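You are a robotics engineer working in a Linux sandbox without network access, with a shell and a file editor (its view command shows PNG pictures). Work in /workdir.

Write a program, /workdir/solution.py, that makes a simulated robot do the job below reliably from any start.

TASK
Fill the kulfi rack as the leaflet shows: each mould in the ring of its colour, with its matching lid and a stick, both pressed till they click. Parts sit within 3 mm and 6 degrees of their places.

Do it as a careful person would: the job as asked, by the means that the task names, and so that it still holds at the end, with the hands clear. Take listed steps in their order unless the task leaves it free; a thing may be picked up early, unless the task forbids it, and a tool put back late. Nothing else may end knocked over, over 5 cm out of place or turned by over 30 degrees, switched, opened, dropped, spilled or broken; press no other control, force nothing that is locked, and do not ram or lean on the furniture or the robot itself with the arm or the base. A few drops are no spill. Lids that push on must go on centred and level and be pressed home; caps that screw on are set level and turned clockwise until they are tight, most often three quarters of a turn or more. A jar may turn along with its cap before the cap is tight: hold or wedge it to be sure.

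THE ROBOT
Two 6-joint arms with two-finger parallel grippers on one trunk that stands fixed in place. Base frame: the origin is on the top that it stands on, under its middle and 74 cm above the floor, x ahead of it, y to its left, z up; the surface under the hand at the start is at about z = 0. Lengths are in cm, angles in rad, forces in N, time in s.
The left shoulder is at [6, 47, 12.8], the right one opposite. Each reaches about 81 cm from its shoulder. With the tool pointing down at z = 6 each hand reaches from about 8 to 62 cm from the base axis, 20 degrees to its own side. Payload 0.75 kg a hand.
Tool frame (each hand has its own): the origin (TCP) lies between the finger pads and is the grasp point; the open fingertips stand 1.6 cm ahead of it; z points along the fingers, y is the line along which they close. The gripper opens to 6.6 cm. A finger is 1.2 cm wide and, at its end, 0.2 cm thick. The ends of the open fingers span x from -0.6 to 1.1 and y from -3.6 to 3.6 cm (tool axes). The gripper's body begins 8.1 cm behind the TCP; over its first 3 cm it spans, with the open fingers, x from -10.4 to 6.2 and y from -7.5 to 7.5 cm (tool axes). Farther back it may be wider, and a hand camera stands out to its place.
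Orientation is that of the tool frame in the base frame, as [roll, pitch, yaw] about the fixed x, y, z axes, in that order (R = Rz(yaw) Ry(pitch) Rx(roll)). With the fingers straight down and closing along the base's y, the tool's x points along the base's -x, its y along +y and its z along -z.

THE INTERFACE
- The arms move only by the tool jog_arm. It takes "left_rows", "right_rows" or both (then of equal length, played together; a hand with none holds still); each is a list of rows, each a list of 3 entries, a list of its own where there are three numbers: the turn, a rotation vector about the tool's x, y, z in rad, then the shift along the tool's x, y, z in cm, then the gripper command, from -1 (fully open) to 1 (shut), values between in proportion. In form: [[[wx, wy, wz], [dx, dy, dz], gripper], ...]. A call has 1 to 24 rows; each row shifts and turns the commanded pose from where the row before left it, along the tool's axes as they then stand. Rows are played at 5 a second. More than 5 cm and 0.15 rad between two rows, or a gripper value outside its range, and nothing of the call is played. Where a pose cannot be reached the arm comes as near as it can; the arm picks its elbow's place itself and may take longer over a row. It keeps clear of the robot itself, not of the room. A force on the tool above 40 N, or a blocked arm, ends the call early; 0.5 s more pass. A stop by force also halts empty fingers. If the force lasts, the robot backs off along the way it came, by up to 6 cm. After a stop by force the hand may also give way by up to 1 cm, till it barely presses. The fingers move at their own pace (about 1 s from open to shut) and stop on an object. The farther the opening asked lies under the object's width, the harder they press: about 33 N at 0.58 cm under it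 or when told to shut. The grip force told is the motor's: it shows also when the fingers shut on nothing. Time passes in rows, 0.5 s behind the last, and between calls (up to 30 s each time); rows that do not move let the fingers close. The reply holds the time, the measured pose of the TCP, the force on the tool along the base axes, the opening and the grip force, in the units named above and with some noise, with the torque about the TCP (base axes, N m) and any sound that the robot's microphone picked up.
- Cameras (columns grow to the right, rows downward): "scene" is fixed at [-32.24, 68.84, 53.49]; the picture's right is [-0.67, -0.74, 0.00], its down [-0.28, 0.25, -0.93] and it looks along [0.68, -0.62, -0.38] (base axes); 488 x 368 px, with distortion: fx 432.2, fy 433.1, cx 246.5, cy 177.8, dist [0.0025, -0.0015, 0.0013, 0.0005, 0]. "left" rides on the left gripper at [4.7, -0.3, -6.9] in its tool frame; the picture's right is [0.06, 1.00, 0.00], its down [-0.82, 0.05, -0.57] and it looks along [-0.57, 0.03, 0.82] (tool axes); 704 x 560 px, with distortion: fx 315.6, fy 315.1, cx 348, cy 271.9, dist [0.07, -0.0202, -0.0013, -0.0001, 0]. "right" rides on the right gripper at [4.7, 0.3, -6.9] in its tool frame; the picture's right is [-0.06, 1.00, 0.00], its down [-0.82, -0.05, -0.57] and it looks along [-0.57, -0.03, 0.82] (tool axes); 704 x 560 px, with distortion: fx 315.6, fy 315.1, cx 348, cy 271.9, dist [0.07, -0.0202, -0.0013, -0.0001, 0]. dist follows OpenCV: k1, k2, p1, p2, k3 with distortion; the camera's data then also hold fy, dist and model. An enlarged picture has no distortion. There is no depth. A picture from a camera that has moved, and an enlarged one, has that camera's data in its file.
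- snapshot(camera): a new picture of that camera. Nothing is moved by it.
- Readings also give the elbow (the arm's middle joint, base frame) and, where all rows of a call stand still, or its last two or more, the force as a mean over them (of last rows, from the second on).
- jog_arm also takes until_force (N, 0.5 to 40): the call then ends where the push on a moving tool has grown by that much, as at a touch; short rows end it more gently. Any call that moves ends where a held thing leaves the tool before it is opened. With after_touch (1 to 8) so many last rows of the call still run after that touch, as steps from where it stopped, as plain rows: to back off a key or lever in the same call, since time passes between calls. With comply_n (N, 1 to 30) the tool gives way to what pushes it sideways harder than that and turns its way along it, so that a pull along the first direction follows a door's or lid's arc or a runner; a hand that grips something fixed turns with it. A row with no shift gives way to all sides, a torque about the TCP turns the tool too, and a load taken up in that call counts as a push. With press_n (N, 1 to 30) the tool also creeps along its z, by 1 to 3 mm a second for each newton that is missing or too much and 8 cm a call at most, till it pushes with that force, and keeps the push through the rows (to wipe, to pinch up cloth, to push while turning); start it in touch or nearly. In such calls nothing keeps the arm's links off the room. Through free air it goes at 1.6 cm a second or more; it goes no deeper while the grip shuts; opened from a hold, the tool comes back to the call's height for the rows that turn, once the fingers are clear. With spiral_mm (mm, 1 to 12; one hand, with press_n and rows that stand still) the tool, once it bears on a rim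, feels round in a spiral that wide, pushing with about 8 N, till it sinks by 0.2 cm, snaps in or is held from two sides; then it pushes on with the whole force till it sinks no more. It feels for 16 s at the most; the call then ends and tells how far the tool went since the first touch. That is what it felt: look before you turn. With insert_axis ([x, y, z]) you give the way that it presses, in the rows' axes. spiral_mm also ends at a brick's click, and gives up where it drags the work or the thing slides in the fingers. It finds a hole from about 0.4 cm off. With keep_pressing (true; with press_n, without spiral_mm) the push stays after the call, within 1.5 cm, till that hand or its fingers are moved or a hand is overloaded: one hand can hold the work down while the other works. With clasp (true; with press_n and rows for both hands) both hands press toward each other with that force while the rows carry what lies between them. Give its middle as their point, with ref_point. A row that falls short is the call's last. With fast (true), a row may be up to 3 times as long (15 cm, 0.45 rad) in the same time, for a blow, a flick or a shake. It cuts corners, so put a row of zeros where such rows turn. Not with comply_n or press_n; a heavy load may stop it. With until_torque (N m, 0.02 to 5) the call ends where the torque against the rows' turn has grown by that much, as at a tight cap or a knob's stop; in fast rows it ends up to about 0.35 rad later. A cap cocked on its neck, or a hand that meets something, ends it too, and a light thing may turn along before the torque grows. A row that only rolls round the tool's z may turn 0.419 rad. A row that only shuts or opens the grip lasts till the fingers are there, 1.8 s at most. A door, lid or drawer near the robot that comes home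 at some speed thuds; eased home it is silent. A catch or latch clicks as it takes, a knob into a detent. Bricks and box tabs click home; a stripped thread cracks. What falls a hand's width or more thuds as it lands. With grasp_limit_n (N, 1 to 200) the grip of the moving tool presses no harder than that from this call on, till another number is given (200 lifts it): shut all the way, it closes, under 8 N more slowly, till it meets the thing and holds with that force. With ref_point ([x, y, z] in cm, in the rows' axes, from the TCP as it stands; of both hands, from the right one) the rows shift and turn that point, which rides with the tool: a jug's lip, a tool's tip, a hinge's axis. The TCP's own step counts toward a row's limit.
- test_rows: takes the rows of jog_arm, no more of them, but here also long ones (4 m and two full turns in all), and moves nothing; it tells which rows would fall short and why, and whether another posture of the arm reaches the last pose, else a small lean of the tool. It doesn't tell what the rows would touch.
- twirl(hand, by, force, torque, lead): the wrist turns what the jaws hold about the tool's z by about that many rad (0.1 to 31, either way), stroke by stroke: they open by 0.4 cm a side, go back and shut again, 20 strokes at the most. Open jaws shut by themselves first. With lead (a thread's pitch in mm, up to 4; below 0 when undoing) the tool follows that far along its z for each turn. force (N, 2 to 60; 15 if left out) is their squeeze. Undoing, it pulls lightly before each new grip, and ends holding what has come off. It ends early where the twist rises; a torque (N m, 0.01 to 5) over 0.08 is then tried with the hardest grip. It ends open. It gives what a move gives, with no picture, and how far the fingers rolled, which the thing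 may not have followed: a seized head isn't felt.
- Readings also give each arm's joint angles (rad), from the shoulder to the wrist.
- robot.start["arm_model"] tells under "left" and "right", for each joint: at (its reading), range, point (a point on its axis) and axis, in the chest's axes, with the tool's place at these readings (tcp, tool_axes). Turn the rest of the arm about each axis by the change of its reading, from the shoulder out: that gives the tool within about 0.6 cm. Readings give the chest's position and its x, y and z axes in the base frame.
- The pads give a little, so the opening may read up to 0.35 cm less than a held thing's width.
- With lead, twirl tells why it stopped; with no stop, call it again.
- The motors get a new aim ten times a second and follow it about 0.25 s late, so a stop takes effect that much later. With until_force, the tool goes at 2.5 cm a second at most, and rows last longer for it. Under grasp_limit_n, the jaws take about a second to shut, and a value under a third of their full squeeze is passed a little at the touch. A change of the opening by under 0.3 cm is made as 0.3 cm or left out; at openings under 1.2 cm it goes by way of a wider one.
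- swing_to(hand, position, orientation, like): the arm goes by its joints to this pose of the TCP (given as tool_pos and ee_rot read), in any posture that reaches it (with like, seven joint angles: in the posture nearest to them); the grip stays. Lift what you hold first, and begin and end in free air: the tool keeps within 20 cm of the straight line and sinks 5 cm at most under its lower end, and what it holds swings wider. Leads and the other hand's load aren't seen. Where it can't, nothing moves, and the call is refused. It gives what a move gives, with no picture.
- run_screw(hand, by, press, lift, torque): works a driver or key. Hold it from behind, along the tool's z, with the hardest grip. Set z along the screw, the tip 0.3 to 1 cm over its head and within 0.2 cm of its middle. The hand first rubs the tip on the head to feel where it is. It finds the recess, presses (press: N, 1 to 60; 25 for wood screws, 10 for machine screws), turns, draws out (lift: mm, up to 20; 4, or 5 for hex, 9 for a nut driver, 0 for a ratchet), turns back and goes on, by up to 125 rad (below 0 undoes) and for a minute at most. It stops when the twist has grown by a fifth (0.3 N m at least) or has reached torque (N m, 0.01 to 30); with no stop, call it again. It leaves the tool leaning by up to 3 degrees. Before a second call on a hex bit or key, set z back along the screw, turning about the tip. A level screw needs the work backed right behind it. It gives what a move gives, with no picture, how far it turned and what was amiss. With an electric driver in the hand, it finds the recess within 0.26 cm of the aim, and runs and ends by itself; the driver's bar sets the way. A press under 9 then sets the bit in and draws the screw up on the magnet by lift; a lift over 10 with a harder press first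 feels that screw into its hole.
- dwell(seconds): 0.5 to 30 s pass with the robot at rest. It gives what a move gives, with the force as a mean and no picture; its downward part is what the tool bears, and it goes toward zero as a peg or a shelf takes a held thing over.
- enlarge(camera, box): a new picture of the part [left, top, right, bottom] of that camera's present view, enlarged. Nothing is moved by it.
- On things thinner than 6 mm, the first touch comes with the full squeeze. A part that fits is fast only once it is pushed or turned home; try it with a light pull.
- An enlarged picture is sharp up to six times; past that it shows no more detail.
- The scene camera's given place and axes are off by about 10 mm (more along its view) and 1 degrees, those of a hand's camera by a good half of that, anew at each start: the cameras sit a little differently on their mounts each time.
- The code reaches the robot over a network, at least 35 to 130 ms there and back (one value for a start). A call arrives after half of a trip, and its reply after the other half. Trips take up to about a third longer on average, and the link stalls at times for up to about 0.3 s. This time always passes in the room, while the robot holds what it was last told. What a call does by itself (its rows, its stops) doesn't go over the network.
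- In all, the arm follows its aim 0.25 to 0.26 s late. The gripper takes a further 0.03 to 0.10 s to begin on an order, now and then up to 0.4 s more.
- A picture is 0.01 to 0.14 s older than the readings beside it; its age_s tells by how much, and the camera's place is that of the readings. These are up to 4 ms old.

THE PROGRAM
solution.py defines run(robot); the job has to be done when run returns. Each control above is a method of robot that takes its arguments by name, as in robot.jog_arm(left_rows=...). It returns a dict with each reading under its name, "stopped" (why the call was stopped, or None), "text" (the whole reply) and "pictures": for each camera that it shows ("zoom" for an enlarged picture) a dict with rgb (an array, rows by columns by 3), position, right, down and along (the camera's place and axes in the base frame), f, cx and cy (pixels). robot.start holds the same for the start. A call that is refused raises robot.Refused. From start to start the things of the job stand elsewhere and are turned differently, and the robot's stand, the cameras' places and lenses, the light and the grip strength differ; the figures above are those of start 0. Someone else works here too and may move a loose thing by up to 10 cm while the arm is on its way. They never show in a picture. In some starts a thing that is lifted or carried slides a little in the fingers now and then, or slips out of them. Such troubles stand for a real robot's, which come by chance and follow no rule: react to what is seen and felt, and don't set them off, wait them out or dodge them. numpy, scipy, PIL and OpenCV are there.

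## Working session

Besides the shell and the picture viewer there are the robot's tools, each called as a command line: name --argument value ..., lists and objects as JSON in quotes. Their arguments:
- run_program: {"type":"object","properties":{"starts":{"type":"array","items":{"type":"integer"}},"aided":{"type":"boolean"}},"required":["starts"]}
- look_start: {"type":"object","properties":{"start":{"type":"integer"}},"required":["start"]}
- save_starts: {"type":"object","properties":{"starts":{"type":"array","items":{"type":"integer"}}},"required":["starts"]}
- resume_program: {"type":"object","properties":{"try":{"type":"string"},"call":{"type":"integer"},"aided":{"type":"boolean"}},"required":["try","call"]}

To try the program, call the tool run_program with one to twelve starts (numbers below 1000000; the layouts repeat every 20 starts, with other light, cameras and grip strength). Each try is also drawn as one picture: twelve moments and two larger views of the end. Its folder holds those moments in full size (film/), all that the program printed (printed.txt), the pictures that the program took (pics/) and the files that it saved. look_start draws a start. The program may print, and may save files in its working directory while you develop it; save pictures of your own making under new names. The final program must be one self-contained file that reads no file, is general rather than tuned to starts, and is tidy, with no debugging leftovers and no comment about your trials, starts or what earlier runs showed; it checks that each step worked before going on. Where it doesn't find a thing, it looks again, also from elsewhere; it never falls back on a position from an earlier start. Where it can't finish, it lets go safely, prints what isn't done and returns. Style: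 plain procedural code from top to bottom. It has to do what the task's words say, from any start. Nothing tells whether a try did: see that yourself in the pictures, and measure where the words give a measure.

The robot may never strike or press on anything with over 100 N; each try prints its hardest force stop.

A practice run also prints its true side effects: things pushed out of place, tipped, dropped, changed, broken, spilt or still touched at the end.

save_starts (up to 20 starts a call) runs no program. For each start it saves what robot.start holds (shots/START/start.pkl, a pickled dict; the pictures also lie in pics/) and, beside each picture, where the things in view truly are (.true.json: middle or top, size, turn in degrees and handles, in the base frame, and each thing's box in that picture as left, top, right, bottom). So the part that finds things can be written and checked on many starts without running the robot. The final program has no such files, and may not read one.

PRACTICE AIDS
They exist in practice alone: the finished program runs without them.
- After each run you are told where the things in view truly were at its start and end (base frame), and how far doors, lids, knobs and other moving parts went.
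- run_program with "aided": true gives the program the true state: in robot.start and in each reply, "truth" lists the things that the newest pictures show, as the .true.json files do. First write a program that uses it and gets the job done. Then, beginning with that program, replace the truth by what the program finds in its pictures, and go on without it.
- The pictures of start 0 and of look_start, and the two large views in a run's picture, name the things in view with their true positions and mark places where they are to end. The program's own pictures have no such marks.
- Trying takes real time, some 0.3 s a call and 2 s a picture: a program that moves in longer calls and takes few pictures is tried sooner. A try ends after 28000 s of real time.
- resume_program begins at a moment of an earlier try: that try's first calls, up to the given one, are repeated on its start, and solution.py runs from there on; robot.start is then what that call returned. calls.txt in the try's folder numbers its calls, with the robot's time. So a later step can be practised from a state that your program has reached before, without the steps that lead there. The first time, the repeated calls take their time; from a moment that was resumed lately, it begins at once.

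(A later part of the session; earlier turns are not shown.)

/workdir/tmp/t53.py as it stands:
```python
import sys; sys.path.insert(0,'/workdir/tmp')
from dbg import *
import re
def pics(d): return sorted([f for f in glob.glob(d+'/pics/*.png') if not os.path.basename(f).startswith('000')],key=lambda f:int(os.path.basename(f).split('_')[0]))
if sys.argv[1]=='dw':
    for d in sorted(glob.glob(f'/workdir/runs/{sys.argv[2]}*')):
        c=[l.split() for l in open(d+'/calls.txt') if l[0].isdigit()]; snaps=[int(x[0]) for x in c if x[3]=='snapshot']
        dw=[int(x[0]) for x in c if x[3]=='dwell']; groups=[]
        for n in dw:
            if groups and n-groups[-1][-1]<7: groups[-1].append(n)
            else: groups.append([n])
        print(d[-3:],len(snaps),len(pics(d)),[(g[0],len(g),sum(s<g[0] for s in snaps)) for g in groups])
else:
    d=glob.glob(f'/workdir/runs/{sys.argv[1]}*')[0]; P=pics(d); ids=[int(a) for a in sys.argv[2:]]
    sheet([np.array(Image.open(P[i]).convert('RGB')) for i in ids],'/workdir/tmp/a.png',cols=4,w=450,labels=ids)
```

View /workdir/tmp/b.png

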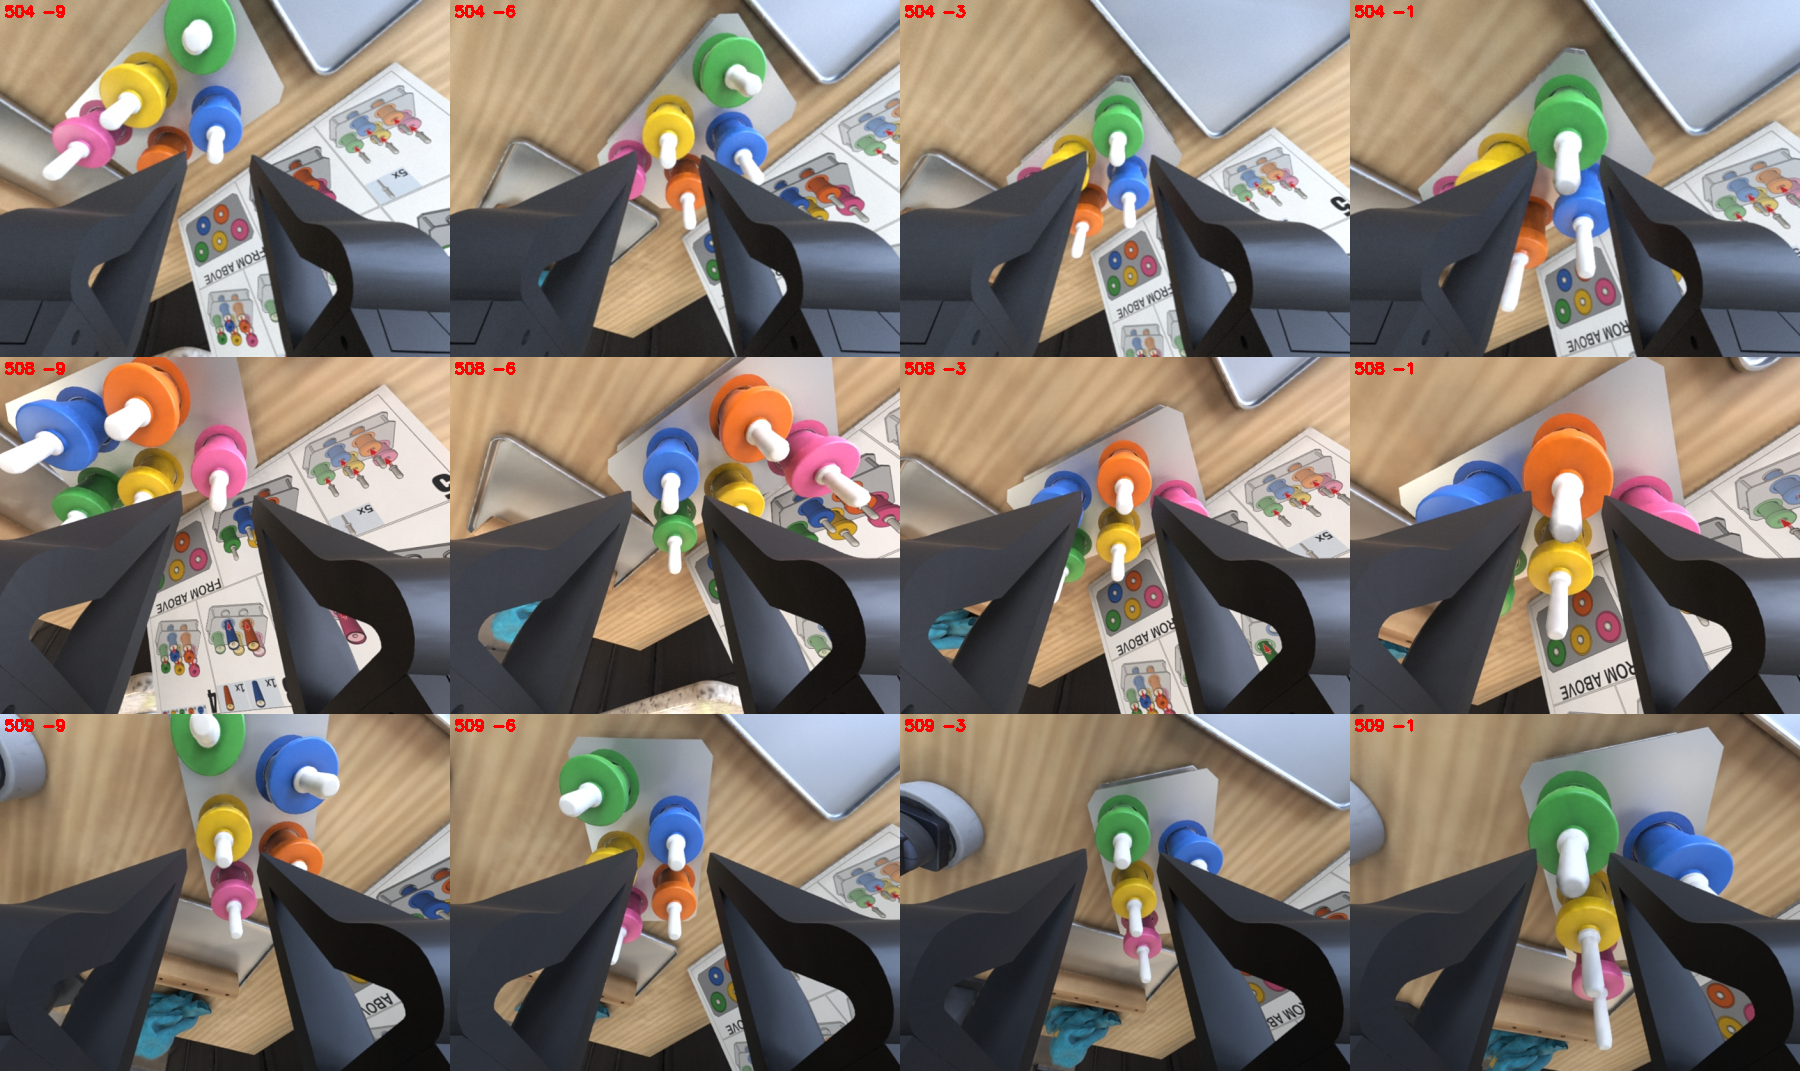

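View /workdir/tmp/a.png

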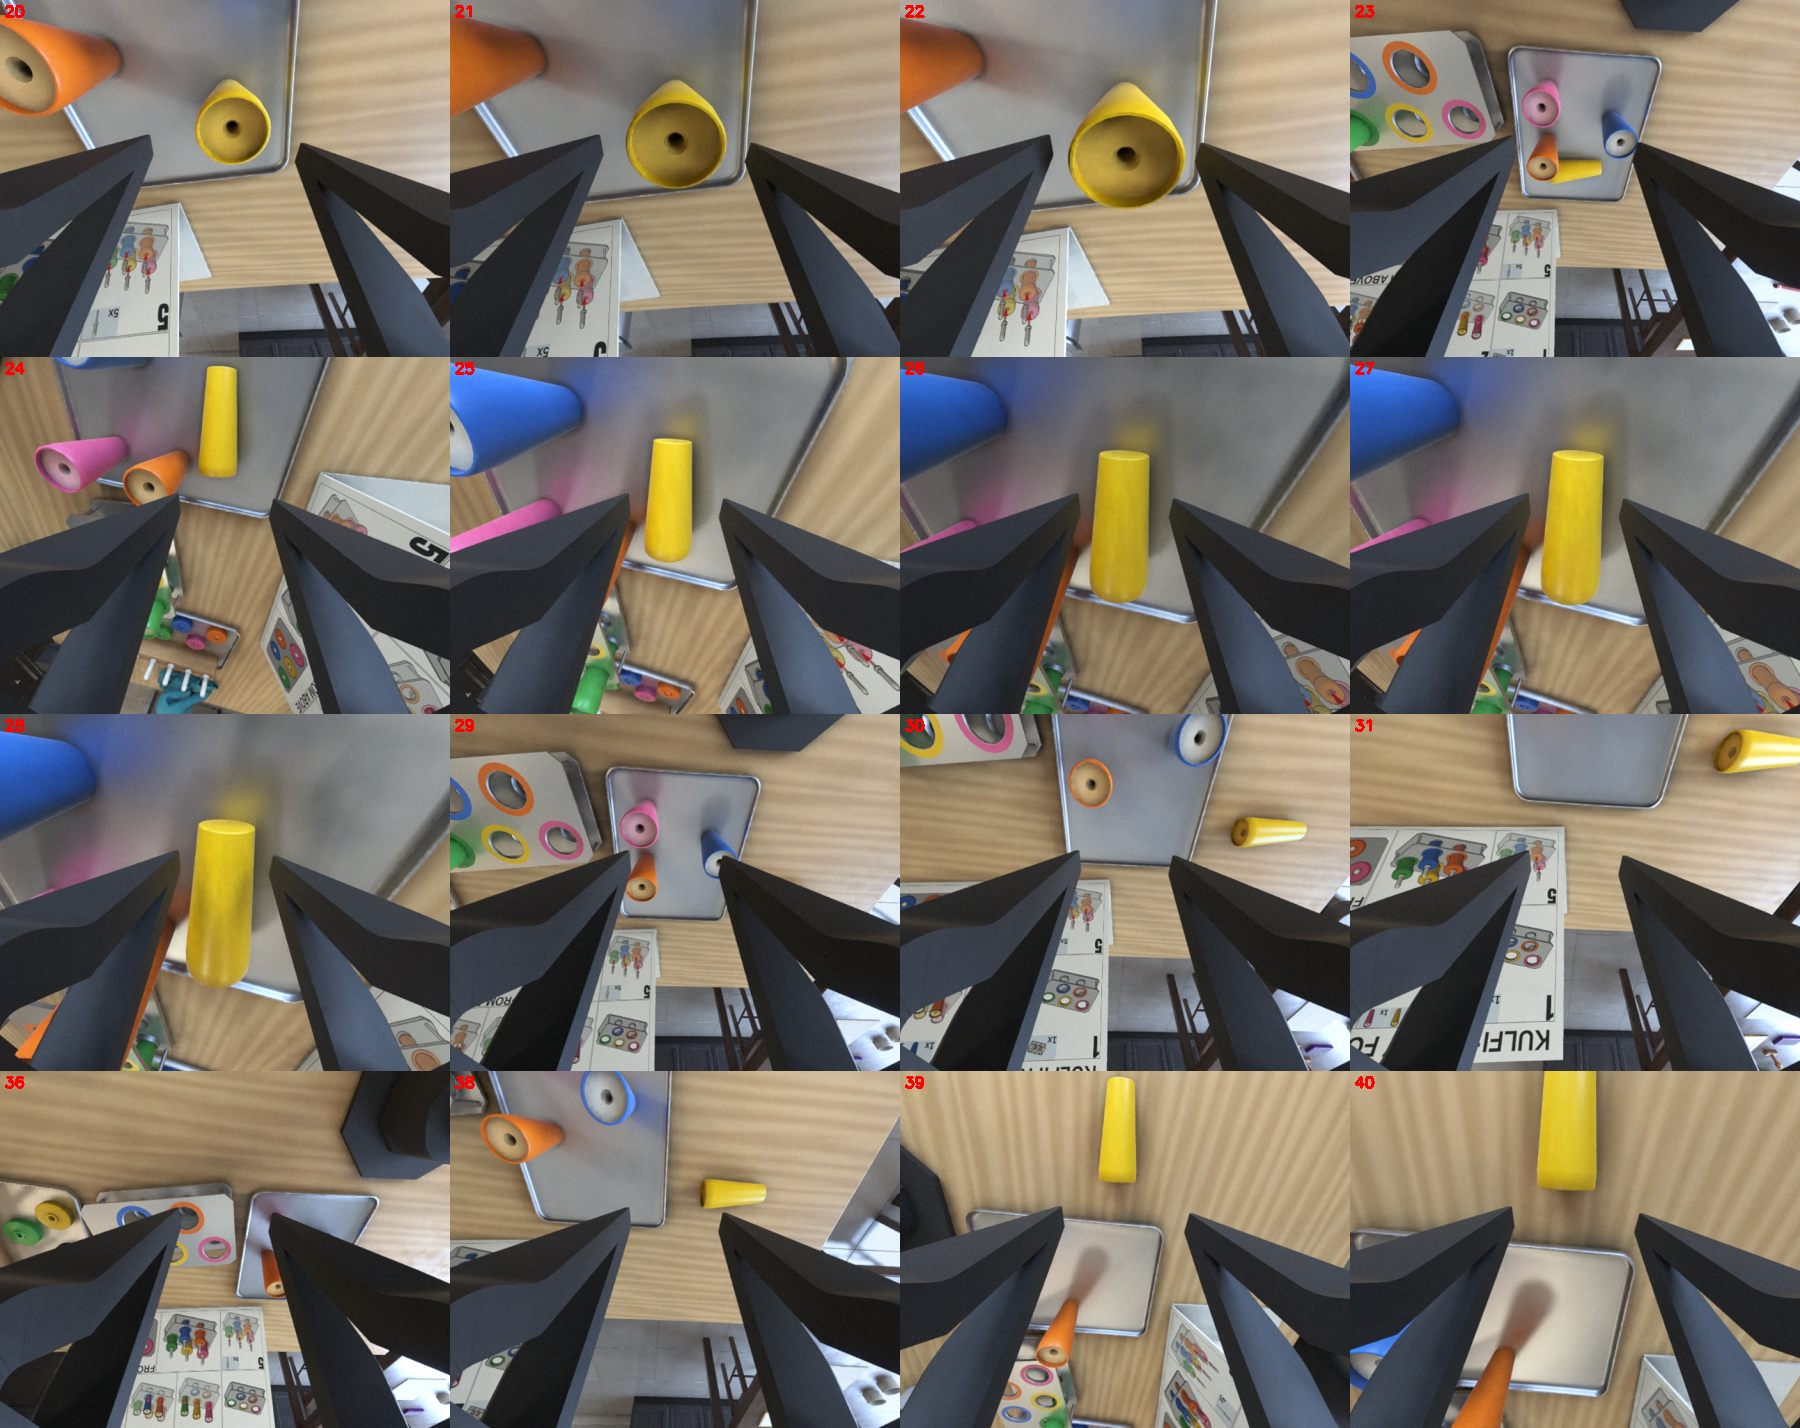

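```bash
cd /workdir && python3 tmp/t53.py 044_start502 53 54 55 56 57 59 60 62 66 67 68 69 70 71 72 74; cp tmp/a.png tmp/b.png; python3 tmp/t53.py 044_start506 82 83 84 85 86 87 88 89 90 91 92 93; sed -n 84,94p runs/044_start507/calls.txt | cut -c1-160; grep -il thud runs/044*/calls.txt runs/044*/printed.txt
```

```text
84 95.8 s jog_arm
85 97.2 s jog_arm
86 98.6 s jog_arm
87 100.4 s jog_arm
88 102.0 s jog_arm
89 103.5 s jog_arm
90 105.1 s jog_arm
91 106.2 s dwell
92 106.3 s snapshot
93 111.6 s jog_arm
94 111.7 s snapshot
```

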